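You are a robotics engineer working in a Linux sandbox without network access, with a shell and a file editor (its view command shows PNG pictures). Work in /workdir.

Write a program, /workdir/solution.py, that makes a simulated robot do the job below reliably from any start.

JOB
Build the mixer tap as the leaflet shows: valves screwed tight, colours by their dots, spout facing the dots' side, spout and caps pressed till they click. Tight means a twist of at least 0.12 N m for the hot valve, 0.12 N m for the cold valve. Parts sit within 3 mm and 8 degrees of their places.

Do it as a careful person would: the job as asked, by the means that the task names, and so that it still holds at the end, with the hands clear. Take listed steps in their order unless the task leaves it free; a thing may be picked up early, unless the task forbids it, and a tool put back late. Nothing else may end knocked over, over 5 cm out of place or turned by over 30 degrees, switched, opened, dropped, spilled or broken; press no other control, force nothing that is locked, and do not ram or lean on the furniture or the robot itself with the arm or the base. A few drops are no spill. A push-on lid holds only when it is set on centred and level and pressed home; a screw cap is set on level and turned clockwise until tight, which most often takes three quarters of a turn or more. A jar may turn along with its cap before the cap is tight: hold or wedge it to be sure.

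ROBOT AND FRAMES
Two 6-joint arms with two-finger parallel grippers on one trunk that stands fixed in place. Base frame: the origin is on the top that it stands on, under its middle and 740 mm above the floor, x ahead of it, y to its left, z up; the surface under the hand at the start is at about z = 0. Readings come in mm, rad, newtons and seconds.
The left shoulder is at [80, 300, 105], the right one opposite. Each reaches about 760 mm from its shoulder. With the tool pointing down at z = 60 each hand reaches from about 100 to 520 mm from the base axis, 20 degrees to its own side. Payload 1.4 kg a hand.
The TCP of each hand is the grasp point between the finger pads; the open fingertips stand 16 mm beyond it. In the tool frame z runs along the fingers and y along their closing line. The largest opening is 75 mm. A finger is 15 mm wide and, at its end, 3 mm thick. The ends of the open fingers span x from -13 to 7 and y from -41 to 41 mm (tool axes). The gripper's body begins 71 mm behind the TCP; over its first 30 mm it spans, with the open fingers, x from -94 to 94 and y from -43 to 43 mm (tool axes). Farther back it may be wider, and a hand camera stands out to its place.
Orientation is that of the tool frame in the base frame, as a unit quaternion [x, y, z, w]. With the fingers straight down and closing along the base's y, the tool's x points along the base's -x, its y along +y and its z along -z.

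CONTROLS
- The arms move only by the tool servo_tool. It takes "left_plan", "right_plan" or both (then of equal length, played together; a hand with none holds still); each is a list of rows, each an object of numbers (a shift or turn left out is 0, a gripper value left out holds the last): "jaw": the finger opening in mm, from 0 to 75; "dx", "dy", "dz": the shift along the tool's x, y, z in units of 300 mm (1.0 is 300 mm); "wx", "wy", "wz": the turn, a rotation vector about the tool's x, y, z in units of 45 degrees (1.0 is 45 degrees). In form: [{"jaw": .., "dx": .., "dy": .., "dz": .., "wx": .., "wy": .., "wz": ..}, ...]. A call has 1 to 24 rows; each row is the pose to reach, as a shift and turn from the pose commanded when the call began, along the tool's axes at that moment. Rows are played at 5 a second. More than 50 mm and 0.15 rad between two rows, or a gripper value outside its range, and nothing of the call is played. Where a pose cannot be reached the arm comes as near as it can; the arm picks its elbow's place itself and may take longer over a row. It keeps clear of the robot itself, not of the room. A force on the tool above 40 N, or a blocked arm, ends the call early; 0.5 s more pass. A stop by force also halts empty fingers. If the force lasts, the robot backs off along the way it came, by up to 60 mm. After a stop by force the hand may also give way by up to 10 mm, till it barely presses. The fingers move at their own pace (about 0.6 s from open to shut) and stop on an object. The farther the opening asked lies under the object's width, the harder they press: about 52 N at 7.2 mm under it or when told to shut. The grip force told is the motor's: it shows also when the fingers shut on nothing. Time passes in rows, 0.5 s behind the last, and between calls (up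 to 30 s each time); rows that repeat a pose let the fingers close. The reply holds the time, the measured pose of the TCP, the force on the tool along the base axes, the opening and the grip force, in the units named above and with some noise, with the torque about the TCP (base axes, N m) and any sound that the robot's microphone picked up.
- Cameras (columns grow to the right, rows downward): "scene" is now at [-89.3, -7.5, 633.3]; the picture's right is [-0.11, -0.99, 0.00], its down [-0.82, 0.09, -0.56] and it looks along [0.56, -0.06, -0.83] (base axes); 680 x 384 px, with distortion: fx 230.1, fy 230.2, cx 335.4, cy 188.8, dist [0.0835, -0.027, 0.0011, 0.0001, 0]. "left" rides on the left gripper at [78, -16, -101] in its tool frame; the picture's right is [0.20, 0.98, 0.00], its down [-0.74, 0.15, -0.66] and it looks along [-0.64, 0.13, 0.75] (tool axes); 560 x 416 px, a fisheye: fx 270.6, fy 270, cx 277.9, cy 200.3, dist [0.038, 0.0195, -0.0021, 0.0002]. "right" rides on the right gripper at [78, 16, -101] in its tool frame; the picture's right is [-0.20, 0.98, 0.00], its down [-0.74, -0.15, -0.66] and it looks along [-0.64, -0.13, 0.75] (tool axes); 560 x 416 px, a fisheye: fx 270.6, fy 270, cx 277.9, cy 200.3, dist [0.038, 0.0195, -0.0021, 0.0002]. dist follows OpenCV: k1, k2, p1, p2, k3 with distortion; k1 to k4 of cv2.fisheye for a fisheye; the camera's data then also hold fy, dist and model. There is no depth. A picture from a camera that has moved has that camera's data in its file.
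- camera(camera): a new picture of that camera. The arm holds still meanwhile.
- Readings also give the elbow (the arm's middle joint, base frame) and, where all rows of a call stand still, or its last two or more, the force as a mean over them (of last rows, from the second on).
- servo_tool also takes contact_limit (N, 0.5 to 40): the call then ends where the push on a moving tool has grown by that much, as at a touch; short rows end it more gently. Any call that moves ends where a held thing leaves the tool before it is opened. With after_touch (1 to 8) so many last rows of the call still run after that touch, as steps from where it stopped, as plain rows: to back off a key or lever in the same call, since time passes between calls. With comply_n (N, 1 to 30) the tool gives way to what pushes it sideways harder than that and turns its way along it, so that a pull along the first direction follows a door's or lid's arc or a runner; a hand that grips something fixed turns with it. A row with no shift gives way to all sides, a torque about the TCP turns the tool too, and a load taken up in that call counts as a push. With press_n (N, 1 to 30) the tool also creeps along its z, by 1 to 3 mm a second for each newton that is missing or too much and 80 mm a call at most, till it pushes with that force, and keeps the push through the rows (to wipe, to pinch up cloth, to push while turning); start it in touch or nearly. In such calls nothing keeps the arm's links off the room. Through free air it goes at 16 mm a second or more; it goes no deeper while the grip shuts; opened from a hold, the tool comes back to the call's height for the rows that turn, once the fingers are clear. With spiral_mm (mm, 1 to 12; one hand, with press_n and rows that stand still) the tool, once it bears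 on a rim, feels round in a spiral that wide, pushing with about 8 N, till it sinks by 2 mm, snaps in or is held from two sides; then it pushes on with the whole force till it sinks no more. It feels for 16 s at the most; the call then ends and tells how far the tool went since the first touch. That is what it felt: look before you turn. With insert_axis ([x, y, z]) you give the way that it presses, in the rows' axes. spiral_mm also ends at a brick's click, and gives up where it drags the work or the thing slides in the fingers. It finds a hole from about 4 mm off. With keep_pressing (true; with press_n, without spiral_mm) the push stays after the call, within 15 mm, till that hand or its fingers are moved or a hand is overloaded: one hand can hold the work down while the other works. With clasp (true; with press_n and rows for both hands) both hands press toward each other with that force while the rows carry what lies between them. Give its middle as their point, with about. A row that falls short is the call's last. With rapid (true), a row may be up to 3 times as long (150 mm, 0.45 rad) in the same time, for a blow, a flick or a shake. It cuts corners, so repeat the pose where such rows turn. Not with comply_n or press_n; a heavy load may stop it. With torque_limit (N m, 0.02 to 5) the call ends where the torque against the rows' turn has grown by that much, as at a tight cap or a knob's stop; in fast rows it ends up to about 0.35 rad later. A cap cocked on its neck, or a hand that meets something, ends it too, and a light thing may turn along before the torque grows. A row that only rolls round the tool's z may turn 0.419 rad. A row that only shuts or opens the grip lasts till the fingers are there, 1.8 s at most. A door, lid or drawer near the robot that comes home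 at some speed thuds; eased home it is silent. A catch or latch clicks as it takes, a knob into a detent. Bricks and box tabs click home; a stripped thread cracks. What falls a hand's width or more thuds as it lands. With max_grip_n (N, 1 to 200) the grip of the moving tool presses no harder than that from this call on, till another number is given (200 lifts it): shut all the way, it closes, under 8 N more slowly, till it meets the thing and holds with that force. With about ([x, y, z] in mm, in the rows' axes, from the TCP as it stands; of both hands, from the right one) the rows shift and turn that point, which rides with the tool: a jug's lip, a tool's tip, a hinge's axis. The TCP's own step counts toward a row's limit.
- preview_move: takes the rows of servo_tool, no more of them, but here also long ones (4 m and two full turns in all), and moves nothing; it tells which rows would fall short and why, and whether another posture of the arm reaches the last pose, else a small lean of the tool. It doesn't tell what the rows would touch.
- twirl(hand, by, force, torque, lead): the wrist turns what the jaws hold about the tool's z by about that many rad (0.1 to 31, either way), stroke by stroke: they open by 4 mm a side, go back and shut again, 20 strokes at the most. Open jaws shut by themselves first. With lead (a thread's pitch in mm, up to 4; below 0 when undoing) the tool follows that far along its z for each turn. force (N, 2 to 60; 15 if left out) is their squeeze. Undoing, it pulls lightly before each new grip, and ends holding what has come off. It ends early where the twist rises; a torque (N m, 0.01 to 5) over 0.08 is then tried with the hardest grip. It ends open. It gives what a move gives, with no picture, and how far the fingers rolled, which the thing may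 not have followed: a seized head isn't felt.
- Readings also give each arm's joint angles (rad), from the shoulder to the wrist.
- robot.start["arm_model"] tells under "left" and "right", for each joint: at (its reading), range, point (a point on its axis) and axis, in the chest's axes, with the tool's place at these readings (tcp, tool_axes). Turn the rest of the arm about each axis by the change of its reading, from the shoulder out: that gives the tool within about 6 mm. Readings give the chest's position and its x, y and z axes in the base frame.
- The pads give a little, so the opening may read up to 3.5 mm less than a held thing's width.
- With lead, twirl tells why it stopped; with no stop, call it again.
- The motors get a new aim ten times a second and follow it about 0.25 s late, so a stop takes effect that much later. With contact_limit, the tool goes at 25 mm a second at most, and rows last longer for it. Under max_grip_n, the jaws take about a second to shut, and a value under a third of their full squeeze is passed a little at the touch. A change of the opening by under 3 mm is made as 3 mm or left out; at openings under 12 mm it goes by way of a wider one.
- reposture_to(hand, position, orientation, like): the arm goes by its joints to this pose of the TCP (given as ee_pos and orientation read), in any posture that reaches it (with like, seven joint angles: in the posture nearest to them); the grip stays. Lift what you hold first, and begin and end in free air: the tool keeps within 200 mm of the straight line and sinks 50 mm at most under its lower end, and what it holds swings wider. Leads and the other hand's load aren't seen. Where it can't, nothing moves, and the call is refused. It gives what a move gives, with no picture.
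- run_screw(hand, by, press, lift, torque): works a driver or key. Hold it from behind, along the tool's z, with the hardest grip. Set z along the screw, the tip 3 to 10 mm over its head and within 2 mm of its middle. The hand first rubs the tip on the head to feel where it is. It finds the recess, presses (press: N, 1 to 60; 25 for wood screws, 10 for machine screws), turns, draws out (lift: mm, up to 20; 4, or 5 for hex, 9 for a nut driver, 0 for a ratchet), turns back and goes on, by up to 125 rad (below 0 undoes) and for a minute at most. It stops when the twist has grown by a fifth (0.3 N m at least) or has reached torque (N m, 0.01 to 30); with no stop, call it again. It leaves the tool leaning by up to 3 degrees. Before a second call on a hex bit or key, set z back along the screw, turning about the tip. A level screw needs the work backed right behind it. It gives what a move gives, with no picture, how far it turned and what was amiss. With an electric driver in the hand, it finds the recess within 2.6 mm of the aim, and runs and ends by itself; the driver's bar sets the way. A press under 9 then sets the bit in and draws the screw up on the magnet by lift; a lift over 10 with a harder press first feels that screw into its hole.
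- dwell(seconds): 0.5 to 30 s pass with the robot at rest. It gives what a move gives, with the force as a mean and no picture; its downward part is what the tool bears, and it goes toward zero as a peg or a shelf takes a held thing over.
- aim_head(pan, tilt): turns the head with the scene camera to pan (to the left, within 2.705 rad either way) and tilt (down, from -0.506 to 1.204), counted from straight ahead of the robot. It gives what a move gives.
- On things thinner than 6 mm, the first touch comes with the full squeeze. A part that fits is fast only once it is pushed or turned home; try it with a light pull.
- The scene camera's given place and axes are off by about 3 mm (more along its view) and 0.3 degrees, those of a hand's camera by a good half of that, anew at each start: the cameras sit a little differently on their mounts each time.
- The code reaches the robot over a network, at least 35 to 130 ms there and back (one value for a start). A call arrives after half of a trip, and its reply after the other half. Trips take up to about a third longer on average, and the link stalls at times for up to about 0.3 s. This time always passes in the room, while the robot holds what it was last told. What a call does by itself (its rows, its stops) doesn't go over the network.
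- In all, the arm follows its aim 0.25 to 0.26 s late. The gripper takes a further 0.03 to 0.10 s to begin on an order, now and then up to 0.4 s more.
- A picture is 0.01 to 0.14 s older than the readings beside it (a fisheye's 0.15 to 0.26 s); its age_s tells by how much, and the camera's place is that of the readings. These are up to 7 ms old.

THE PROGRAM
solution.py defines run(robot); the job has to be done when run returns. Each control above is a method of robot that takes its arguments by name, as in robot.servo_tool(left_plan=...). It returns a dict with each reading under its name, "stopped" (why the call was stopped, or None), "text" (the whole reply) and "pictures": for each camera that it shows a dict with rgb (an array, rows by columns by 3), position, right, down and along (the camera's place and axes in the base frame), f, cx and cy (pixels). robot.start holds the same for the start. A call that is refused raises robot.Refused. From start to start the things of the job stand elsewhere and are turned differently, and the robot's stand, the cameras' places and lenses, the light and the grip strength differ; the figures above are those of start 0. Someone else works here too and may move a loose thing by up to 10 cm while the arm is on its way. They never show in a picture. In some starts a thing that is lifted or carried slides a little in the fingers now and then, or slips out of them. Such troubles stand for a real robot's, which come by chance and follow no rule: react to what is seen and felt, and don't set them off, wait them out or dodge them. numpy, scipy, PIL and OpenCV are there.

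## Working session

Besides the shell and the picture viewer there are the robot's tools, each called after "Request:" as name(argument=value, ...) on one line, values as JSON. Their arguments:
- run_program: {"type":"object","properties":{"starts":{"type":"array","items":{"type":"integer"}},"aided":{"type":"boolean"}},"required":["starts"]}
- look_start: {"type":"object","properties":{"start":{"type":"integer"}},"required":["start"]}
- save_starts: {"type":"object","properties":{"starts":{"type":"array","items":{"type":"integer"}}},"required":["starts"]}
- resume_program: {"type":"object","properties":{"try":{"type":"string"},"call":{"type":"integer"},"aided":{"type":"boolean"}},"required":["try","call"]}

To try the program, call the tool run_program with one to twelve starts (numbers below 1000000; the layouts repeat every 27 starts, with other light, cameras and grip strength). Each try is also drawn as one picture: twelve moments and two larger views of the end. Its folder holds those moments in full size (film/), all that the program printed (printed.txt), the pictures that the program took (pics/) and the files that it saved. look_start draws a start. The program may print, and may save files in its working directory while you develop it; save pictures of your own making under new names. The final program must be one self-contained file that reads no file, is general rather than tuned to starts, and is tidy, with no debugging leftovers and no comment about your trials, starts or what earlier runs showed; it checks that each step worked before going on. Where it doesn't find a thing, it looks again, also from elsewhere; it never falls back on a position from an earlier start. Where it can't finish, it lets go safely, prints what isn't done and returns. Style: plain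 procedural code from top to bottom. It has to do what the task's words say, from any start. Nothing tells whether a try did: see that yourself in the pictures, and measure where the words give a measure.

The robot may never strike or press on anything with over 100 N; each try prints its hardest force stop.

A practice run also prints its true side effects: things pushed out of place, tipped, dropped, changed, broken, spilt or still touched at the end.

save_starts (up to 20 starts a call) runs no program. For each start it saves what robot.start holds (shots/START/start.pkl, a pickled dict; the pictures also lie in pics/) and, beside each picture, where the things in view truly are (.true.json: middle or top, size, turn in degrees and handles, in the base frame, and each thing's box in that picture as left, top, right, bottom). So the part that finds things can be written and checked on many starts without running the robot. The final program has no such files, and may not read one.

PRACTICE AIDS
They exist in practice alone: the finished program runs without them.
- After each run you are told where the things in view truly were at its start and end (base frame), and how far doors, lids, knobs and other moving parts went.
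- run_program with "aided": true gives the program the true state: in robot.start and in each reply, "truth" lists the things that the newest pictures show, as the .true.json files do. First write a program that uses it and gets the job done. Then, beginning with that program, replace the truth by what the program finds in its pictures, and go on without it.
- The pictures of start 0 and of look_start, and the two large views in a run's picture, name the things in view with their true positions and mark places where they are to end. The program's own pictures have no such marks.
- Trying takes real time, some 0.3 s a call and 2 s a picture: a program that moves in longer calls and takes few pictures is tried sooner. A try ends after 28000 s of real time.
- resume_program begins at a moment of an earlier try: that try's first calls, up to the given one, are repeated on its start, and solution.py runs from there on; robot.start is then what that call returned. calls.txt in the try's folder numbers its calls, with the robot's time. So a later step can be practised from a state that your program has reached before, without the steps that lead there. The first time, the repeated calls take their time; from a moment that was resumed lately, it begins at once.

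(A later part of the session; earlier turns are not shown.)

Request:
run_program(starts=[4,8,2,3,10,11,12,13], aided=true)

```text
start 4: the program ran to its end; ended at 1331 s after 665 calls; force stops 0; side effects: none; picture: runs/044_start4/film.png
truly, at the start (base frame, mm): valve cover middle [361.0, 182.0, 13.0], turned 154.0 degrees; cross handle middle [356.0, -150.0, 9.0], turned -159.0 degrees; valve cover middle [275.0, 101.0, 13.0], turned -24.0 degrees; cross handle middle [246.0, -141.0, 9.0], turned 80.0 degrees; hot valve middle [456.0, -136.0, 11.0], turned 100.0 degrees; index cap middle [57.0, 65.0, 6.0], turned 126.0 degrees; cold valve middle [613.0, -135.0, 11.0], turned 7.0 degrees; index cap middle [530.0, 2.0, 6.0], turned 30.0 degrees; spout middle [160.0, -107.0, 88.0], turned 180.0 degrees; tap leaflet middle [420.0, -340.0, 133.0], turned -174.0 degrees
truly, at the end (base frame, mm): valve cover middle [286.0, 0.0, 75.0], turned 123.0 degrees; cross handle middle [435.0, 0.0, 98.0], turned 177.0 degrees; valve cover middle [436.0, 0.0, 75.0], turned -25.0 degrees; cross handle middle [285.0, 0.0, 97.0], turned 0.0 degrees; index cap middle [36.0, 42.0, 6.0], turned 111.0 degrees; index cap middle [530.0, 2.0, 6.0], turned 30.0 degrees; spout middle [160.0, -107.0, 88.0], turned 180.0 degrees
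Not done: hot cap, cold cap, spout

start 8: the program ran to its end; ended at 2021 s after 942 calls; force stops 1, the hardest at 40 N; side effects: none; picture: runs/044_start8/film.png
truly, at the start (base frame, mm): valve cover middle [191.0, -62.0, 13.0], turned 42.0 degrees; cross handle middle [114.0, -18.0, 9.0], turned -150.0 degrees; valve cover middle [745.0, -275.0, 13.0], turned 113.0 degrees; cross handle middle [336.0, -363.0, 9.0], turned -33.0 degrees; hot valve middle [354.0, -89.0, 11.0], turned 66.0 degrees; index cap middle [534.0, -511.0, 6.0], turned 28.0 degrees; cold valve middle [297.0, -28.0, 42.0], turned 100.0 degrees; index cap middle [139.0, -81.0, 6.0], turned 37.0 degrees; spout middle [599.0, -306.0, 88.0], turned -45.0 degrees; tap leaflet middle [593.0, -11.0, 133.0], turned -45.0 degrees
truly, at the end (base frame, mm): valve cover middle [328.0, -187.0, 75.0], turned 1.0 degrees; cross handle middle [329.0, -187.0, 97.0], turned 135.0 degrees; valve cover middle [435.0, -294.0, 75.0], turned 170.0 degrees; cross handle middle [435.0, -293.0, 97.0], turned -135.0 degrees; index cap middle [329.0, -187.0, 113.0], turned 104.0 degrees; index cap middle [435.0, -293.0, 113.0], turned 52.0 degrees; spout middle [351.0, -270.0, 123.0], turned -45.0 degrees
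The tap is built.

start 2: the program ran to its end; ended at 1671 s after 857 calls; force stops 0; side effects: none; picture: runs/044_start2/film.png
truly, at the start (base frame, mm): valve cover middle [204.0, 343.0, 13.0], turned -14.0 degrees; cross handle middle [621.0, 505.0, 9.0], turned -169.0 degrees; valve cover middle [393.0, 363.0, 13.0], turned 147.0 degrees; cross handle middle [152.0, -65.0, 9.0], turned -36.0 degrees; hot valve middle [491.0, 320.0, 11.0], turned -56.0 degrees; index cap middle [153.0, 24.0, 6.0], turned 124.0 degrees; cold valve middle [648.0, 328.0, 11.0], turned 115.0 degrees; index cap middle [429.0, 450.0, 6.0], turned -3.0 degrees; spout middle [260.0, -33.0, 88.0], turned -135.0 degrees; tap leaflet middle [604.0, 28.0, 133.0], turned -137.0 degrees
truly, at the end (base frame, mm): valve cover middle [273.0, 131.0, 75.0], turned -73.0 degrees; cross handle middle [273.0, 131.0, 97.0], turned 138.0 degrees; valve cover middle [379.0, 237.0, 75.0], turned 117.0 degrees; cross handle middle [378.0, 237.0, 97.0], turned 43.0 degrees; index cap middle [378.0, 237.0, 113.0], turned -131.0 degrees; index cap middle [272.0, 131.0, 113.0], turned -80.0 degrees; spout middle [295.0, 214.0, 123.0], turned -134.0 degrees
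The tap is built.

start 3: the program ran to its end; ended at 793 s after 307 calls; force stops 0; side effects: none; picture: runs/044_start3/film.png
truly, at the start (base frame, mm): valve cover middle [266.0, 515.0, 13.0], turned -18.0 degrees; cross handle middle [192.0, 396.0, 9.0], turned -83.0 degrees; valve cover middle [82.0, 38.0, 13.0], turned 178.0 degrees; cross handle middle [324.0, 97.0, 9.0], turned -170.0 degrees; hot valve middle [326.0, 392.0, 11.0], turned -126.0 degrees; index cap middle [14.0, -175.0, 6.0], turned 123.0 degrees; cold valve middle [563.0, 352.0, 11.0], turned -64.0 degrees; index cap middle [588.0, 456.0, 6.0], turned 50.0 degrees; spout middle [189.0, -33.0, 88.0], turned -135.0 degrees; tap leaflet middle [530.0, 37.0, 133.0], turned -145.0 degrees
truly, at the end (base frame, mm): valve cover middle [266.0, 515.0, 13.0], turned -18.0 degrees; cross handle middle [192.0, 396.0, 9.0], turned -83.0 degrees; valve cover middle [82.0, 38.0, 13.0], turned 178.0 degrees; cross handle middle [324.0, 97.0, 9.0], turned -170.0 degrees; hot valve middle [308.0, 237.0, 77.0], turned 109.0 degrees; index cap middle [14.0, -175.0, 6.0], turned 123.0 degrees; cold valve middle [202.0, 131.0, 82.0], turned 89.0 degrees; index cap middle [588.0, 456.0, 6.0], turned 50.0 degrees; spout middle [189.0, -33.0, 88.0], turned -135.0 degrees
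Not done: cold valve, hot cover, cold cover, hot handle, cold handle, hot cap, cold cap, spout

start 10: the program ran to its end; ended at 2543 s after 1526 calls; force stops 0; side effects: none; picture: runs/044_start10/film.png
truly, at the start (base frame, mm): valve cover middle [271.0, -46.0, 13.0], turned 115.0 degrees; cross handle middle [306.0, 478.0, 9.0], turned 170.0 degrees; valve cover middle [84.0, 156.0, 13.0], turned 10.0 degrees; cross handle middle [149.0, -245.0, 9.0], turned -10.0 degrees; hot valve middle [547.0, 181.0, 11.0], turned 0.0 degrees; index cap middle [70.0, 82.0, 6.0], turned -102.0 degrees; cold valve middle [600.0, 258.0, 11.0], turned -146.0 degrees; index cap middle [410.0, 305.0, 6.0], turned -18.0 degrees; spout middle [189.0, -104.0, 88.0], turned -135.0 degrees; tap leaflet middle [507.0, -113.0, 133.0], turned -136.0 degrees
truly, at the end (base frame, mm): valve cover middle [307.0, 166.0, 75.0], turned 87.0 degrees; cross handle middle [308.0, 166.0, 97.0], turned 133.0 degrees; valve cover middle [202.0, 61.0, 75.0], turned -88.0 degrees; cross handle middle [201.0, 60.0, 97.0], turned -49.0 degrees; index cap middle [308.0, 166.0, 113.0], turned -12.0 degrees; index cap middle [202.0, 60.0, 113.0], turned -153.0 degrees; spout middle [224.0, 143.0, 123.0], turned -134.0 degrees
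The tap is built.

start 11: the program ran to its end; ended at 1852 s after 903 calls; force stops 0; side effects: none; picture: runs/044_start11/film.png
truly, at the start (base frame, mm): cross handle middle [430.0, 116.0, 9.0], turned -147.0 degrees; valve cover middle [72.0, 74.0, 13.0], turned 128.0 degrees; cross handle middle [241.0, 278.0, 9.0], turned -71.0 degrees; hot valve middle [474.0, 202.0, 11.0], turned -123.0 degrees; index cap middle [135.0, 19.0, 6.0], turned 19.0 degrees; cold valve middle [442.0, 314.0, 11.0], turned 67.0 degrees; index cap middle [473.0, 489.0, 6.0], turned 103.0 degrees; spout middle [260.0, -33.0, 88.0], turned -135.0 degrees; tap leaflet middle [596.0, 46.0, 133.0], turned -139.0 degrees
truly, at the end (base frame, mm): valve cover middle [272.0, 131.0, 75.0], turned 124.0 degrees; cross handle middle [378.0, 237.0, 98.0], turned -134.0 degrees; valve cover middle [379.0, 237.0, 75.0], turned -143.0 degrees; cross handle middle [272.0, 131.0, 97.0], turned -48.0 degrees; index cap middle [378.0, 237.0, 113.0], turned 4.0 degrees; index cap middle [272.0, 131.0, 113.0], turned 88.0 degrees; spout middle [305.0, -36.0, 15.0], turned 47.0 degrees
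Not done: spout

start 12: the program ran to its end; ended at 1733 s after 897 calls; force stops 0; side effects: none; picture: runs/044_start12/film.png
truly, at the start (base frame, mm): valve cover middle [289.0, -366.0, 13.0], turned 125.0 degrees; cross handle middle [249.0, -294.0, 9.0], turned 70.0 degrees; valve cover middle [675.0, -396.0, 13.0], turned -9.0 degrees; cross handle middle [585.0, -509.0, 9.0], turned -111.0 degrees; hot valve middle [323.0, -76.0, 11.0], turned -158.0 degrees; index cap middle [551.0, -689.0, 6.0], turned 60.0 degrees; cold valve middle [402.0, -39.0, 11.0], turned -78.0 degrees; index cap middle [232.0, 134.0, 6.0], turned -170.0 degrees; spout middle [599.0, -306.0, 88.0], turned -45.0 degrees; tap leaflet middle [548.0, 49.0, 133.0], turned -39.0 degrees
truly, at the end (base frame, mm): valve cover middle [435.0, -293.0, 75.0], turned 60.0 degrees; cross handle middle [329.0, -187.0, 97.0], turned 136.0 degrees; valve cover middle [329.0, -187.0, 75.0], turned 8.0 degrees; cross handle middle [435.0, -294.0, 97.0], turned -42.0 degrees; index cap middle [329.0, -187.0, 113.0], turned 136.0 degrees; index cap middle [435.0, -293.0, 113.0], turned 173.0 degrees; spout middle [351.0, -270.0, 123.0], turned -47.0 degrees
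The tap is built.

start 13: the program ran to its end; ended at 1267 s after 686 calls; force stops 0; side effects: none; picture: runs/044_start13/film.png
truly, at the start (base frame, mm): valve cover middle [691.0, 413.0, 13.0], turned -28.0 degrees; cross handle middle [724.0, 238.0, 9.0], turned 35.0 degrees; valve cover middle [222.0, 173.0, 13.0], turned 108.0 degrees; cross handle middle [171.0, 1.0, 9.0], turned 117.0 degrees; hot valve middle [427.0, 291.0, 11.0], turned -158.0 degrees; index cap middle [93.0, -140.0, 6.0], turned -1.0 degrees; cold valve middle [521.0, 347.0, 11.0], turned -52.0 degrees; index cap middle [604.0, 419.0, 6.0], turned -99.0 degrees; spout middle [260.0, -104.0, 88.0], turned -135.0 degrees; tap leaflet middle [569.0, -19.0, 133.0], turned -143.0 degrees
truly, at the end (base frame, mm): valve cover middle [379.0, 166.0, 75.0], turned -102.0 degrees; cross handle middle [272.0, 60.0, 97.0], turned 48.0 degrees; valve cover middle [272.0, 60.0, 75.0], turned 146.0 degrees; cross handle middle [378.0, 166.0, 97.0], turned 134.0 degrees; index cap middle [378.0, 166.0, 113.0], turned 45.0 degrees; index cap middle [272.0, 60.0, 113.0], turned -128.0 degrees; spout middle [295.0, 143.0, 123.0], turned -135.0 degrees
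The tap is built.
```

```bash
cd /workdir; python3 summ.py 044
```

```text
044_start2 o19 reach@117 reach@118 reach@119 o5 reach@138 reach@139 reach@140 reach@141 reach@142 o reach@146 reach@147 reach@148 reach@149 reach@150 reach@151 reach@152 reach@153 reach@154 reach@155 reach@156 reach@157 x reach@158 o9 calls 857 cpu 148 | 194:va-ho L~ o L w h? z0.15 | 302:va-co L~ o L z0.29 | 410:co-ho L miss@455 z-0.5 | 491:co-co L miss@536 miss@568 z-0.2 | 604:ha-ho L w z-0.3/1 | 651:ha-co L w z-0.2/-0 | 701:ca-ho L h? w w c? snap F10 z-3.0 | 748:ca-co L w snap F0 z-2.7 | 783:sp-No R w w z1.67/-0 true0 t1 snap F21 z-1.1/0 | 846:sq-ha o z-0.0/0 | 851:sq-ha o z0.12/-0
044_start3 o35 calls 307 cpu 143 | 171:va-ho L h? z-0.0 | 249:va-co L~ o L reach@307 screw_down!307 screw_down!307 put_in_place!307 FAILED
044_start4 o5 calls 665 cpu 163 | 68:va-ho R~ o L refit!100 pick_up!100 o L h? miss@131 z0.08 | 215:va-co R~ pick_up!218 R drag@218 p4 p4 p4 p4 p4 o2 R~ o L miss@295 z0.08 | 356:co-ho R z-2.2 | 400:co-co L z-0.1 | 451:ha-ho R w w z-0.0/0 | 500:ha-co R w z-0.4/-3 | 546:ca-ho L pick_up!560 o L pick_up!574 o L drag@577 reach@578 refit!580 o L drag@582 reach@583 reach@586 o L drag@590 reach@591 reach@592 reach@593 reach@594 L drag@594 reach@595 reach@596 reach@597 reach@598 L drag@598 reach@599 reach@600 reach@601 reach@602 L drag@602 reach@603 reach@604 refit!606 o2 L drag@610 reach@611 reach@612 reach@613 reach@614 L drag@614 reach@615 reach@616 reach@617 reach@618 L drag@618 reach@619 reach@620 reach@621 reach@622 L drag@622 reach@625 o2 L drag@631 reach@632 reach@633 reach@634 reach@635 L drag@635 reach@636 reach@637 reach@638 reach@639 L drag@639 reach@640 reach@641 reach@642 reach@643 L drag@643 reach@644 reach@645 reach@646 reach@647 L drag@647 reach@648 reach@649 reach@650 reach@651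 L drag@651 reach@652 reach@653 reach@654 reach@655 L drag@655 reach@656 reach@657 reach@658 reach@659 L drag@659 reach@660 reach@661 reach@662 reach@663 FAILED
044_start8 o17 calls 942 cpu 195 | 97:va-ho R z-0.0 | 167:va-co R w z-0.3 | 265:co-ho R z-0.9 | 314:co-co NOPLAN | 314:sp-No-Tr R w w w R drag@359 p4 p4 p4 p4 o R drag@380 p4 p4 p4 STOP@392(the arm was blocked (hand on something o) p4 o R drag@397 p4 p4 p4 p4 p4 STOP@410(the force on the tool passed its limit a) p4 o24 x3 o6 x o R drag@537 p4 p4 p4 p4 p4 p4 p4 o R z-1.1 | 603:ha-ho R w miss@647 z-1.1/-4 | 676:ha-co R put_in_place!689 o R w w z-0.6/-3 | 749:ca-ho R w snap F15 z-1.6 | 793:ca-co R w snap F14 z-2.5 | 838:sp-No zNone o z-2.2/0 press_again@842 take_again@842 w z-0.9/5 w z2.28/3 w z0.18/-6 w z0.32/-3 true0 t2 snap F25 press_again!898 z-3.2/-1 | 899:sq-ha o z-0.2/5 o z-0.5/2 | 907:sq-ha o z0.33/-4 o z-0.3/-5 take_again@912 o z0.06/-5 o z0.23/-4 take_again@927 o z0.08/-2
044_start10 o18 calls 1526 cpu 214 | 123:va-ho L~ o L w z0.04 | 230:va-co L~ o L w miss@285 w z0.44 | 357:co-ho L z-0.4 | 403:co-co R miss@451 miss@479 miss@504 miss@524 miss@545 miss@565 miss@587 miss@611 miss@632 feed!634 miss@659 miss@678 miss@698 miss@718 miss@742 miss@765 miss@788 miss@810 miss@844 feed!846 miss@867 miss@885 miss@903 miss@924 miss@946 miss@964 miss@985 miss@1008 miss@1044 feed!1046 put_in_place!1046 o L z-0.9 | 1111:ha-ho L w z-0.3/-1 | 1157:ha-co L refit!1160 pick_up!1160 o L refit!1170 pick_up!1170 o L drag@1175 o L drag@1187 o L drag@1199 o L refit!1216 pick_up!1216 o L refit!1226 pick_up!1226 o L drag@1231 o L refit!1248 pick_up!1248 o L refit!1258 pick_up!1258 o R h? z-0.4/2 | 1304:ca-ho L w snap F20 z-0.8 | 1353:ca-co L w snap F0 z-0.9 | 1391:sp-No R w miss@1429 w z-2.6/1 true0 t1 snap F13 z0.50/0 | 1493:sq-ha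 o z0.32/-1 | 1498:sq-ha o z0.16/19 o z0.22/20 take_again@1503 o z0.64/0
044_start11 o4 calls 903 cpu 188 | 73:va-ho L h? z0.15 | 146:va-co L w z0.28 | 232:co-ho L z-0.8 | 282:co-co L z-1.4 | 334:ha-ho L refit!336 pick_up!336 L w z-0.6/1 | 384:ha-co L pick_up!386 L STOP@397(the held thing left the tool; the comman) pick_up!398 o L w z-0.6/0 | 447:ca-ho L w snap F13 z-3.2 | 495:ca-co L w snap F10 z-1.5 | 544:sp-No R STOP@560(the held thing left the tool; the comman) feed!560 feed!562 put_in_place!562 o27 reach@637 reach@638 reach@639 reach@640 reach@641 reach@642 reach@643 reach@644 reach@645 reach@646 reach@647 reach@648 x reach@649 reach@650 reach@651 reach@652 reach@653 reach@654 reach@655 reach@656 o6 reach@680 reach@681 reach@682 reach@683 reach@684 reach@685 reach@686 reach@687 reach@688 reach@689 reach@690 reach@691 x reach@692 reach@693 reach@694 reach@695 reach@696 reach@697 reach@698 reach@699 reach@700 reach@701 reach@702 reach@703 x reach@704 reach@705 reach@706 reach@707 reach@708 reach@709 reach@710 reach@711 reach@712 reach@713 reach@714 reach@715 x reach@716 reach@717 reach@718 reach@719 reach@720 reach@721 reach@722 reach@723 reach@724 reach@725 reach@726 reach@727 x reach@728 reach@729 reach@730 reach@731 reach@732 reach@733 reach@734 reach@735 reach@736 reach@737 reach@738 reach@739 x reach@740 reach@741 reach@742 reach@743 reach@744 reach@745 reach@746 reach@747 reach@748 reach@749 reach@750 reach@751 x reach@752 reach@753 reach@754 reach@755 x reach@756 reach@757 reach@758 reach@759 reach@760 reach@761 reach@762 reach@763 reach@764 reach@765 reach@766 reach@767 x reach@768 reach@769 reach@770 reach@771 reach@772 reach@773 reach@774 reach@775 x o x o3 x o5 reach@815 reach@816 reach@817 reach@818 o5 x o15 FAILED
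044_start12 o29 calls 897 cpu 212 | 137:va-ho R~ o L w miss@200 miss@221 pspiral z-0.2 | 291:va-co R w miss@324 feed!328 put_in_place!330 o R w miss@376 miss@394 z-0.5 | 476:co-ho R STOP@486(the held thing left the tool; the comman) pick_up!487 R z-1.0 | 534:co-co o R z-1.0 | 583:ha-ho R w z-0.3/-2 | 628:ha-co R w z-0.5/1 | 679:ca-ho R w snap F18 z-1.6 | 732:ca-co R w w snap F15 z-0.8 | 785:sp-No R w w w h? miss@828 w w w w z2.32/-9 w z0.39/-5 w z1.19/-1 true0 t1 snap F16 z-0.2/-2 | 888:sq-ha o z0.17/2 | 892:sq-ha o z0.11/1
044_start13 o9 calls 686 cpu 128 | 85:va-ho L h? z-0.4 | 162:va-co L~ o L w z0.62 | 263:co-ho L STOP@277(the held thing left the tool; the comman) feed!277 feed!279 put_in_place!279 L z-0.6 | 325:co-co o L z-0.1 | 377:ha-ho L w z0.01/-4 | 421:ha-co L drag@421 p4 p4 p4 p4 p4 p4 o L w z-0.5/-3 | 488:ca-ho L w w c? snap F17 z-2.1 | 542:ca-co L w snap F22 z-3.0 | 596:sp-No R w w z-1.1/1 true0 t1 snap F15 z-1.2/-1 | 655:sq-ha o z-0.1/2 | 660:sq-ha o z-0.0/-4 o z0.02/-8 o zNone o z-1.0/-6 take_again@670 o z-0.7/1
```

```bash
cd /workdir; ls; wc -l src/*.py; ls runs | tail -20; cat summ.py; cat fl.sh
```

```text
T22.pkl
c1.py
c2.py
cal_043_start0.pkl
cal_043_start1.pkl
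cal_043_start16.pkl
cal_043_start4.pkl
cal_043_start6.pkl
cal_043_start8.pkl
cam.py
dbg.py
dbg_end.py
dev.py
dev2.py
dev3.py
e1.py
e10.py
e11.py
e2.py
e3.py
e4.py
e5.py
e6.py
e7.py
e8.py
e9.py
ed.py
ed1.py
ed2.py
ev.sh
evA1.pkl
evA2.pkl
evB1.pkl
evB2.pkl
fit12.pkl
fit22.pkl
fit25.pkl
fit8.pkl
fl.sh
fs.py
kin.py
last.py
lib0.py
look.py
mk.sh
mkr.sh
mont.py
o1.txt
o2.txt
off.py
p1.py
p2.py
p3.py
p4.py
p5.py
p6.py
p7.py
pics
plan0.py
q1.py
q10.py
q11.py
q12.py
q13.py
q14.py
q15.py
q16.py
q17.py
q18.py
q19.py
q2.py
q20.py
q21.py
q22.py
q23.py
q24.py
q25.py
q3.py
q30.py
q31.py
q32.py
q33.py
q34.py
q35.py
q36.py
q37.py
q38.py
q39.py
q4.py
q40.py
q41.py
q5.py
q6.py
q7.py
q8.py
q9.py
r.py
runs
shots
solution.py
sp.py
src
src_032
src_037
src_041
src_042
start0
sub.py
summ.py
t1.py
t10.py
t11.py
t12.py
t13.py
t2.py
t3.py
t4.py
t5.py
t6.py
t7.py
t8.py
t9.py
top.py
v
vdev.py
vis.py
viz.py
   167 src/a_kin.py
   233 src/b_space.py
   278 src/c_plan.py
   132 src/d_move.py
   156 src/e_picture.py
   115 src/f_search.py
   208 src/g_outline.py
    52 src/h_survey.py
   110 src/i_calibrate.py
   210 src/j_find.py
   181 src/k_handle.py
   395 src/l_mount.py
    19 src/z_run.py
  2256 total
042_start0
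042_start1
042_start19
042_start2
042_start4
042_start8
043_start0
043_start1
043_start16
043_start4
043_start6
043_start8
044_start10
044_start11
044_start12
044_start13
044_start2
044_start3
044_start4
044_start8
import sys,glob,re
fz=0
for d in sorted(sum([glob.glob('/workdir/runs/'+a+'*') for a in sys.argv[1:]],[]),key=lambda d:(d.split('/')[-1][:3],int(d.split('start')[1]))):
    try: L=open(d+'/log.txt').read().split('\n')
    except Exception: print(d,'no log'); continue
    out=[]; cur=None; head=[]
    for l in L:
        t=l[5:].strip(); n=l[:4].strip()
        if t.startswith('mount ->'): cur.append('' if 'True' in t else 'FAILED'); continue
        if t.startswith('mount '): cur=[n+':'+'-'.join(w[:2] for w in t.split()[1:])]; out.append(cur); continue
        c=cur if cur is not None else head
        if t.startswith('calibrate') and 'False' in t: c.append('NOCAL')
        elif t.startswith('survey') and 'False' in t: c.append('NOSURVEY')
        elif t.startswith('plan_for'): c.append('NOPLAN' if 'None]' in t.split('->')[1][-8:] else t.split('plan ')[1][0].upper()+('~' if 'spot' in t else ''))
        elif t.startswith('STOP'): c.append('' if 'torque' in t or 'it sank' in t else 'reach@'+n if 'out of reach' in t else 'STOP@%s(%s)'%(n,re.sub(r'.*hand\): ','',t)[:40]))
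        elif t.startswith('SOUND'): c.append(t[13:])
        elif t.startswith('PRESS'): c.append('p'+t.split()[1])
        elif t.startswith('look_at'): c.append('o' if 'pic' in t else 'x')
        elif t.startswith('lower') and 'False' in t: c.append('held@'+n if ' 6 [' in t or l.startswith('    ') and 0 else '')
        elif t.startswith('nudge_up'): c.append('miss@'+n)
        elif t.startswith('board None'): c.append('b?')
        elif t.startswith('measure_held') and 'False' in t: c.append('h?')
        elif t.startswith('off_seat'): v=t.split('->')[1].strip(' []').split(','); c.append('z'+v[0][:4]+('/%.0f'%(57.3*float(v[1])) if len(v)>1 and ('handle' in t or 'spout' in t) else ''))
        elif t.startswith('square_up') and '->' not in t: cur=[n+':sq-'+t.split()[1][:2]]; out.append(cur)
        elif t.startswith('square_up'): pass
        elif t.startswith('observe'): c.append(('h?' if ' own ' in t else 'c?') if '-> None' in t else '')
        elif t.startswith('push'): fz=max(globals().get('fz',0),float(t.split('F [')[1].split(']')[0].split()[2]))
        elif t.startswith('press_home'): c.append('F%d'%fz if '->' in t else ''); fz=0
        elif t.startswith('face_front'): c.append('true'+t.split(' y')[-1][:7].strip("']") if '->' in t else '')
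        elif t.startswith('watch'): c.append('w' if '-> True' in t else 'nw')
        elif re.search(r'-> (False|None)',t) and not t.startswith(('set_aside','inspect','drag')): c.append(t.split()[0]+'!'+n)
        elif t.startswith(('drag','press_again','take_again')) and '->' not in t: c.append(t.split()[0]+'@'+n)
        elif 'Error' in l: c.append(l[:100])
        elif t.startswith('cpu'): head.append('calls %s cpu %d'%(n,float(t.split()[1])))
    f=lambda c:re.sub(r'\b([ox])( \1)+\b',lambda m:m[1]+str(len(m[0])//2+1),' '.join(w for w in c if w))
    print(d.split('/')[-1],f(head),'|',' | '.join(f(c) for c in out))
#!/bin/sh
# fl.sh run from to
awk -v a=$2 -v b=$3 '$1>=a && $1<=b' runs/$1/log.txt | grep -v "measure_held pic -> True\|  grip " | sed 's/cross_check pic \[[^]]*\] t[0-9]* ->/cc/; s/  */ /g' | cut -c1-${4:-150}
```

```bash
cd /workdir; cat src/a_kin.py src/b_space.py
```

```text
"""Builds the mixer tap: valves, covers, cross handles, caps, spout. Lengths in mm, angles in rad."""
import cv2
import numpy as np
from scipy.optimize import least_squares
from scipy.spatial.transform import Rotation

UP = np.array([0.0, 0.0, 1.0])
FLAT = np.array([1.0, 1.0, 0.0])
SIDE = {"left": 1.0, "right": -1.0}
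OTHER = {"left": "right", "right": "left"}

# Per hand: calibration, commanded pose, camera mount, the part it holds and postures it could not get to.
ARM = {hand: dict(fix=np.zeros(15), calibrated=False, aim=None, mount=None, held=None, barred=[]) for hand in SIDE}
# The robot, its newest readings, and what is known of the table.
NOW = {}
WORLD = dict(board=None, board_guess=None, board_views=[], edges=None, fixtures={}, parts=[], cells=[], spots=[], unseen=[],
             doubts={}, clutter=55.0)


# ------------------------------------------------------------------ geometry

def unit(v):
    v = np.asarray(v, float)
    return v / (np.linalg.norm(v, axis=-1, keepdims=True) + 1e-12)


def length(v):
    return np.linalg.norm(v, axis=-1)


def rot(axis, angle):
    """Rotation matrices about a coordinate axis."""
    angle = np.asarray(angle, float)
    i, j = (axis + 1) % 3, (axis + 2) % 3
    R = np.zeros(angle.shape + (3, 3))
    R[..., axis, axis] = 1
    R[..., i, i] = R[..., j, j] = np.cos(angle)
    R[..., j, i] = np.sin(angle)
    R[..., i, j] = -np.sin(angle)
    return R


def turn(vector):
    return Rotation.from_rotvec(vector).as_matrix()


def turn_vector(R):
    return Rotation.from_matrix(R).as_rotvec()


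def turn_onto(a, b):
    """The shortest rotation that takes direction a onto direction b."""
    axis = np.cross(unit(a), unit(b))
    return turn(unit(axis + 1e-9) * np.arctan2(length(axis), unit(a) @ unit(b)))


def yaw_of(R):
    return np.arctan2(R[1, 0] - R[0, 1], R[0, 0] + R[1, 1])


def tilt_of(R):
    return np.arccos(np.clip(R[2, 2], -1, 1))


def tool_axes(yaw, pitch):
    """Fingers down, then leaned toward the heading yaw by pitch; they close across that heading."""
    return rot(2, yaw) @ rot(1, -np.asarray(pitch)) @ np.diag([-1.0, 1.0, -1.0])


def chain(a, b):
    """Poses are (position, axes). Returns pose b, given in the frame of pose a, in a's outer frame."""
    return a[0] + (a[1] @ b[0][..., None])[..., 0], a[1] @ b[1]


def inverse(a):
    R = np.swapaxes(a[1], -1, -2)
    return -(R @ a[0][..., None])[..., 0], R


def shifted(pose, shift):
    return pose[0] + shift, pose[1]


# ------------------------------------------------------------------ arm kinematics

UPPER, FORE, FORE_BEND, WRIST, HAND, CRANK = 264.0, 252.24, 0.2402, 73.9, 166.4, 43.8
JOINT_LOW = np.array([-2.583, -1.536, 0.035, -1.536, 0.035, -2.059])
JOINT_HIGH = np.array([3.019, 2.059, 3.054, 1.536, 3.107, 2.059])
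HOME = np.array([0.0, 0.43, 1.27, np.pi - 1.7, np.pi / 2, 0.0])


def arm_foot(hand):
    return np.array([60.0, 300.0 * SIDE[hand], 0.0])


def forward(hand, q):
    """The tool pose as the motors read it, and the points along the arm."""
    s = SIDE[hand]
    swing = rot(2, -s * q[..., 0])
    shoulder = arm_foot(hand) + 105 * UP + 20 * swing[..., 0]
    elbow = shoulder + UPPER * (swing @ rot(1, q[..., 1]))[..., 2]
    wrist = elbow + FORE * (swing @ rot(1, q[..., 1] + q[..., 2] - FORE_BEND))[..., 2]
    link = swing @ rot(1, q[..., 1] + q[..., 2] + q[..., 3])
    knuckle = wrist + WRIST * link[..., 2]
    R = link @ rot(0, -s * (q[..., 4] - np.pi / 2)) @ rot(2, -s * q[..., 5])
    return (knuckle + HAND * R[..., 2] + CRANK * R[..., 0], R), (shoulder, elbow, wrist, knuckle, link)


def backward(hand, pose):
    """Joint angles for a pose, and how far the elbow is from being stretched out."""
    s = SIDE[hand]
    p, R = pose
    c = p - HAND * R[..., 2] - CRANK * R[..., 0] - arm_foot(hand) - 105 * UP
    swing = np.arctan2(c[..., 1], c[..., 0])
    M = rot(2, -swing) @ R
    pitch = np.arctan2(M[..., 0, 2], M[..., 2, 2]) % (2 * np.pi)
    out = np.hypot(c[..., 0], c[..., 1]) - 20 - WRIST * np.sin(pitch)
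    high = c[..., 2] - WRIST * np.cos(pitch)
    cosine = (out ** 2 + high ** 2 - UPPER ** 2 - FORE ** 2) / (2 * UPPER * FORE)
    bend = np.arccos(np.clip(cosine, -1, 1))
    lift = np.arctan2(out, high) - np.arctan2(FORE * np.sin(bend), UPPER + FORE * np.cos(bend))
    q = [-s * swing, lift, bend + FORE_BEND, pitch - lift - bend - FORE_BEND,
         np.pi / 2 + s * np.arcsin(np.clip(M[..., 1, 2], -1, 1)), -s * np.arctan2(M[..., 1, 0], M[..., 1, 1])]
    return np.stack(q, -1), np.where(cosine > 1, 1 - cosine, bend / 2) - 0.04


def true_pose(hand, q, fix=None):
    """Where the tool really is at these joint readings. fix: joint offsets, arm shift, camera shift and turn."""
    fix = ARM[hand]["fix"] if fix is None else fix
    return shifted(forward(hand, q + fix[:6])[0], fix[6:9])


def joints_for(hand, pose):
    """Joint readings that put the real tool at a pose, and the room left to the nearest limit."""
    fix = ARM[hand]["fix"]
    real, slack = backward(hand, shifted(pose, -fix[6:9]))
    q = real - fix[:6]
    return q, np.minimum(joint_room(hand, q), slack)


def joint_room(hand, q):
    real = q + ARM[hand]["fix"][:6]
    room = np.minimum(np.minimum(q, real) - JOINT_LOW, JOINT_HIGH - np.maximum(q, real)).min(-1) - 0.01
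    return np.minimum(room, (q[..., 2] - FORE_BEND) / 2 - 0.04)


def true_camera(hand, q, fix=None):
    fix = ARM[hand]["fix"] if fix is None else fix
    return chain(chain(true_pose(hand, q, fix), ARM[hand]["mount"]), (fix[9:12], turn(fix[12:15])))


def read_pose(hand):
    return np.array(NOW[hand + "_ee_pos"], float), Rotation.from_quat(NOW[hand + "_orientation"]).as_matrix()


def joints(hand):
    return backward(hand, read_pose(hand))[0]


def tool_pose(hand):
    return true_pose(hand, joints(hand))


def opening(hand):
    return NOW[hand + "_grip_width"]


# ------------------------------------------------------------------ shapes

# A part's frame has its origin under its foot and z along its axis. The spout's outlet lies toward -y.
# The board's frame has x from the red dot to the blue one, and the dots toward -y.
SOCKET_X = {"hot": -75.0, "cold": 75.0, None: 0.0}
SOCKET_TOP = 61.0
STEPS = [(kind, side) for kind in ("valve", "cover", "handle", "cap") for side in ("hot", "cold")] + [("spout", None)]
SEAT_Z = {"valve": 42.0, "cover": 62.0, "handle": 88.5, "cap": 106.5, "spout": 43.0}
STEM_TOP = 112.0
BLOCK_HOLES = (-40.0, 40.0)
HOLE_FLOOR = 7.0
SPOUT_ARC = np.array([[0, 45 * np.cos(a) - 45, 107 + 45 * np.sin(a)] for a in np.linspace(0, np.pi, 19)])
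SPOUT_LINE = np.vstack([[0, 0, 35], SPOUT_ARC[::3], [0, -90, 77]])


def solid(centre, half, R=np.eye(3), radius=0.0):
    """A box, grown by a radius across its z: also an upright cylinder."""
    return np.asarray(centre, float), np.asarray(half, float), R, float(radius)


def rod(a, b, radius):
    a, b = np.asarray(a, float), np.asarray(b, float)
    return solid((a + b) / 2, [0, 0, length(b - a) / 2], turn_onto(UP, b - a), radius)


def column(low, high, radius, x=0.0, y=0.0):
    return solid([x, y, (low + high) / 2], [0, 0, (high - low) / 2], radius=radius)


def moved(solids, pose):
    return [(pose[0] + pose[1] @ c, half, pose[1] @ R, radius) for c, half, R, radius in solids]


def solid_distance(shape, P):
    centre, half, R, radius = shape
    q = np.abs((P - centre) @ R) - half
    x, y, z = q[..., 0], q[..., 1], q[..., 2]
    across = np.hypot(np.maximum(x, 0), np.maximum(y, 0)) + np.minimum(np.maximum(x, y), 0) - radius
    return np.hypot(np.maximum(across, 0), np.maximum(z, 0)) + np.minimum(np.maximum(across, z), 0)


SOLIDS = {
    "valve": [column(0, 19, 9), column(19, 34, 12), column(34, 46, 6.5), column(46, 70, 3.2)],
    "cover": [column(0, 18, 18.5), column(18, 26, 14)],
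    "handle": [column(0, 17, 11), rod([-29, 0, 8.5], [29, 0, 8.5], 6), rod([0, -29, 8.5], [0, 29, 8.5], 6)],
    "cap": [column(0, 12.5, 9.5)],
    "spout": [column(0, 18, 10), column(18, 35, 16)] + [rod(a, b, 10) for a, b in zip(SPOUT_LINE, SPOUT_LINE[1:])],
    "board": [solid([0, 0, 7.5], [134.5, 54.4, 7.5]), solid([0, 0, 25.5], [100, 26, 10.5])]
             + [column(30, SOCKET_TOP, 19, x) for x in SOCKET_X.values()],
    "block": [solid([0, 0, 13], [75, 30, 13])],
    "stand": [solid([0, 0, 13], [35, 30, 13]), solid([0, -68, 3], [19.5, 39, 3]), column(0, 82, 8, 0, -90)],
    "leaflet": [solid([0, -24, 130], [210, 10, 150], rot(0, -0.468)), solid([0, 25, 50], [210, 72, 50]),
                solid([0, 35, 160], [210, 42, 70])],
    "wall": [solid([0, 300, 400], [2000, 300, 600])],
}
# Balls (x, y, z, radius) that fill a part while it is carried.
BALLS = {
    "valve": np.array([[0, 0, z, r] for z, r in ((6, 9), (14, 9), (26, 12), (40, 7), (52, 5), (65, 5))], float),
    "cover": np.array([[x, y, 11, 11] for x, y in ((8, 0), (-8, 0), (0, 8), (0, -8))] + [[0, 0, 14, 13]], float),
    "handle": np.array([[x, y, 8.5, 8] for x, y in ((0, 0), (22, 0), (-22, 0), (0, 22), (0, -22))], float),
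    "cap": np.array([[x, y, 6, 6] for x, y in ((4, 0), (-4, 0), (0, 4), (0, -4))], float),
    "spout": np.array([[0, 0, 9, 10], [0, 0, 26, 16], [0, 0, 55, 11], [0, 0, 80, 11], [0, -90, 85, 12]]
                      + [[*p, 12] for p in SPOUT_LINE[1:-1]], float),
}
POST = [column(0, 35, 50), column(0, 110, 38), rod([-3, 0, 100], [-180, 0, 640], 22)]
FINGER = np.array([(x, r, z, r) for z, r, back, count in (
    (14.5, 1.5, -11, 4), (9, 2, -18, 5), (2, 2.5, -25, 5), (-6, 3.5, -33, 5), (-15, 5, -42, 4), (-26, 7, -54, 4),
    (-38, 10, -74, 4), (-52, 14, -99, 4)) for x in np.linspace(5 - r, back + r, count)])
ARM_RADII = np.array([39.0] * 5 + [37.0] * 5 + [45.0, 37.0, 37.0, 37.0])


def tool_balls(hand, jaw):
    """Balls that fill the fingers, the gripper's body and the camera, in the tool frame."""
    finger, s = FINGER + [0, jaw / 2, 0, 0], SIDE[hand]
    body = [(x, y, -72, 12) for x in (-90, -65, -37, -9) for y in (-39, -13, 13, 39)]
    body += [(-44, 0, z, 31) for z in (-100, -125, -150, -175)] + [(-86, 0, -95, 18), (85, -17 * s, -105, 18)]
    body += [(85 - d, -17 * s * (1 - d / 130), -105 - 0.15 * d, 7) for d in (22, 36, 50, 64, 78, 92)]
    return np.vstack([finger, finger * [1, -1, 1, 1], body])


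def arm_balls(hand, q):
    fix = ARM[hand]["fix"]
    pose, (shoulder, elbow, wrist, knuckle, link) = forward(hand, q + fix[:6])
    knee = wrist - 245 * (link @ rot(1, -q[..., 3]))[..., 2]
    points = [shoulder + t * (elbow - shoulder) for t in (0.2, 0.4, 0.6, 0.8, 1)]
    points += [knee + t * (wrist - knee) for t in (0, 0.2, 0.4, 0.6, 0.8, 1)]
    points += [wrist + 35 * link[..., 2], knuckle - 55 * link[..., 0], knuckle - 78 * link[..., 0]]
    share = np.linspace(0, 1, len(points))[:, None]
    return shifted(pose, fix[6:9]), np.stack(points, -2) + share * fix[6:9]


def arm_mount(hand):
    return [column(0, 150, 68, *arm_foot(hand)[:2]), solid(arm_foot(hand), [48, 118, 62])]


def hand_solids(hand):
    """The gripper's body and fingers, in the tool frame."""
    return [solid([-46, 0, -122], [54, 60, 74])] + [
        solid([5 - wide, sign * (opening(hand) / 2 + thick), z], [wide, thick, high]) for sign in (-1, 1)
        for wide, thick, z, high in ((12, 2, 8, 8), (21, 4, -9, 9), (40, 10, -33, 15))]


def arm_solids(hand, q):
    tool, A = arm_balls(hand, q)
    camera = rod([0, 0, -115], [104, -17 * SIDE[hand], -105], 22)
    return ([rod(A[0], A[4], 40), rod(A[5], A[10], 42), rod(A[10], A[13], 45)] + moved(hand_solids(hand) + [camera], tool)
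            + [solid(a, [0, 0, 40], radius=40) for a in A[[4, 5, 10, 13]]])


def held_pose(hand):
    return chain(tool_pose(hand), ARM[hand]["held"]["in_hand"])


def held_solids(hands=SIDE):
    return [s for hand in hands if ARM[hand]["held"] for s in moved(SOLIDS[ARM[hand]["held"]["kind"]], held_pose(hand))]


def table_solids(*without):
    """The fixtures and every part that is not in a hand, less the parts and fixtures' poses named."""
    things = [(name.split()[0], pose, pose) for name, pose in WORLD["fixtures"].items()]
    things += [(part["kind"], part["pose"], part) for part in WORLD["parts"] if part["pose"]]
    return [s for kind, pose, thing in things if not any(thing is w for w in without) for s in moved(SOLIDS[kind], pose)]


def obstacles(hand, *without, other=None):
    """All that an arm has to keep clear of, with the other arm at these joint readings or else where it is."""
    other = joints(OTHER[hand]) if other is None else other
    return table_solids(*without) + POST + arm_mount(OTHER[hand]) + arm_solids(OTHER[hand], other) + held_solids([OTHER[hand]])


def load_balls(kind, in_hand):
    balls = BALLS[kind].copy()
    balls[:, :3] = in_hand[0] + balls[:, :3] @ in_hand[1].T
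    return balls


def clearance(hand, q, jaw, solids, load=None, slack=0.01, on_table=False):
    """The tool's height over the table, and the arm's least gap to all else. slack widens the tool far from the TCP."""
    (p, R), arm = arm_balls(hand, np.atleast_2d(q))
    balls = tool_balls(hand, jaw)
    fingers, count = 2 * len(FINGER), len(balls)
    if load is not None:
        balls = np.vstack([balls, load])
    tool = p[:, None] + balls[:, :3] @ R.transpose(0, 2, 1)
    tool_radii = balls[:, 3] + slack * length(balls[:, :3])
    P, radii = np.concatenate([tool, arm], 1), np.r_[tool_radii, ARM_RADII]
    gap = P[..., 2] - radii
    if on_table:
        gap[:, :fingers] += 4
    height = gap[:, :len(balls)].min(1)
    gap[:, :len(balls)] = 999
    low, high = P.min(1) - 70, P.max(1) + 70
    for shape in solids:
        extent = np.abs(shape[2]) @ (shape[1] + shape[3] * FLAT)
        near = np.nonzero(((low < shape[0] + extent) & (high > shape[0] - extent)).all(1))[0]
        if len(near):
            gap[near] = np.minimum(gap[near], solid_distance(shape, P[near]) - radii)
    gaps = [gap.min(1), (solid_distance(POST[2], arm[:, 10:]) - ARM_RADII[10:] - 25).min(1)]
    gaps += [(solid_distance(shape, tool) - tool_radii).min(1) for shape in arm_mount(hand)]
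    rest = np.r_[fingers + 16:len(balls), 0, fingers - 1, fingers:count - 11:3]
    gaps += [(length(tool[:, rest, None] - arm[:, None, :8]) - tool_radii[rest, None] - ARM_RADII[:8]).min((1, 2))]
    return np.c_[height, np.min(gaps, 0)]


# ------------------------------------------------------------------ paths through free air

LEVERS = np.array([600, 550, 450, 260, 200, 130.0])
RANDOM = np.random.default_rng(1)


def joint_line(a, b):
    count = int(np.ceil(np.abs((b - a) * LEVERS).sum() / 20)) + 1
    return a + np.linspace(0, 1, count + 1)[:, None] * (b - a)


def plan_path(hand, start, goal, jaw, solids, load, margin, slack):
    """Corners of a joint path that keeps the margin, or near its ends what gap the ends have. Two random trees."""
    ends = np.array([start, goal])
    end_gaps = clearance(hand, ends, jaw, solids, load, slack)

    def free(Q):
        near_ends = (end_gaps - 1.5 + length((Q[:, None] - ends) * LEVERS)[..., None] * [0.3, 0.12]).min(1)
        return (clearance(hand, Q, jaw, solids, load, slack) >= np.minimum([margin + WORLD["clutter"], margin], near_ends)).all(1)

    def joined(a, b):
        Q = joint_line(a, b)
        return free(Q[2::5]).all() and free(Q).all() if len(Q) > 12 else free(Q).all()

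    def grow(tree, toward, limit):
        i = np.argmin(length((np.array(tree[0]) - toward) * LEVERS))
        Q = joint_line(tree[0][i], toward)
        good = free(Q[:limit])
        count = len(good) if good.all() else np.argmin(good) - 1
        if count < 2:
            return False, None
        tree[0].append(Q[count - 1])
        tree[1].append(i)
        return count == len(Q), Q[count - 1]

    if joined(start, goal):
        return [start, goal]
    low, high = np.maximum(JOINT_LOW + 0.1, ends.min(0) - 0.9), np.minimum(JOINT_HIGH - 0.1, ends.max(0) + 0.9)
    low[2] = max(low[2], FORE_BEND + 0.2)
    trees = [([start], [-1]), ([goal], [-1])]
    for step in range(700):
        tree, other = trees[step % 2], trees[1 - step % 2]
        nearby = tree[0][RANDOM.integers(len(tree[0]))] + RANDOM.normal(0, 0.2, 6)
        new = grow(tree, RANDOM.uniform(low, high) if step % 3 else np.clip(nearby, low, high), 25)[1]
        if new is not None and grow(other, new, None)[0]:
            break
    else:
        return None
    halves = []
    for nodes, parents in trees:
        i, half = len(nodes) - 1, []
        while i >= 0:
            half.append(nodes[i])
            i = parents[i]
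        halves.append(half)
    path = halves[0][::-1] + halves[1][1:]
    for _ in range(30):
        if len(path) > 2:
            i, j = np.sort(RANDOM.choice(len(path) - 1, 2, replace=False))
            a, b = (path[k] + RANDOM.random() * (path[k + 1] - path[k]) for k in (i, j))
            if joined(a, b):
                path = path[:i + 1] + [a, b] + path[j + 1:]
    corners, i = [start], 0
    while i < len(path) - 1:
        i = next((j for j in range(len(path) - 1, i + 1, -1) if joined(path[i], path[j])), i + 1)
        corners.append(path[i])
    return corners
```

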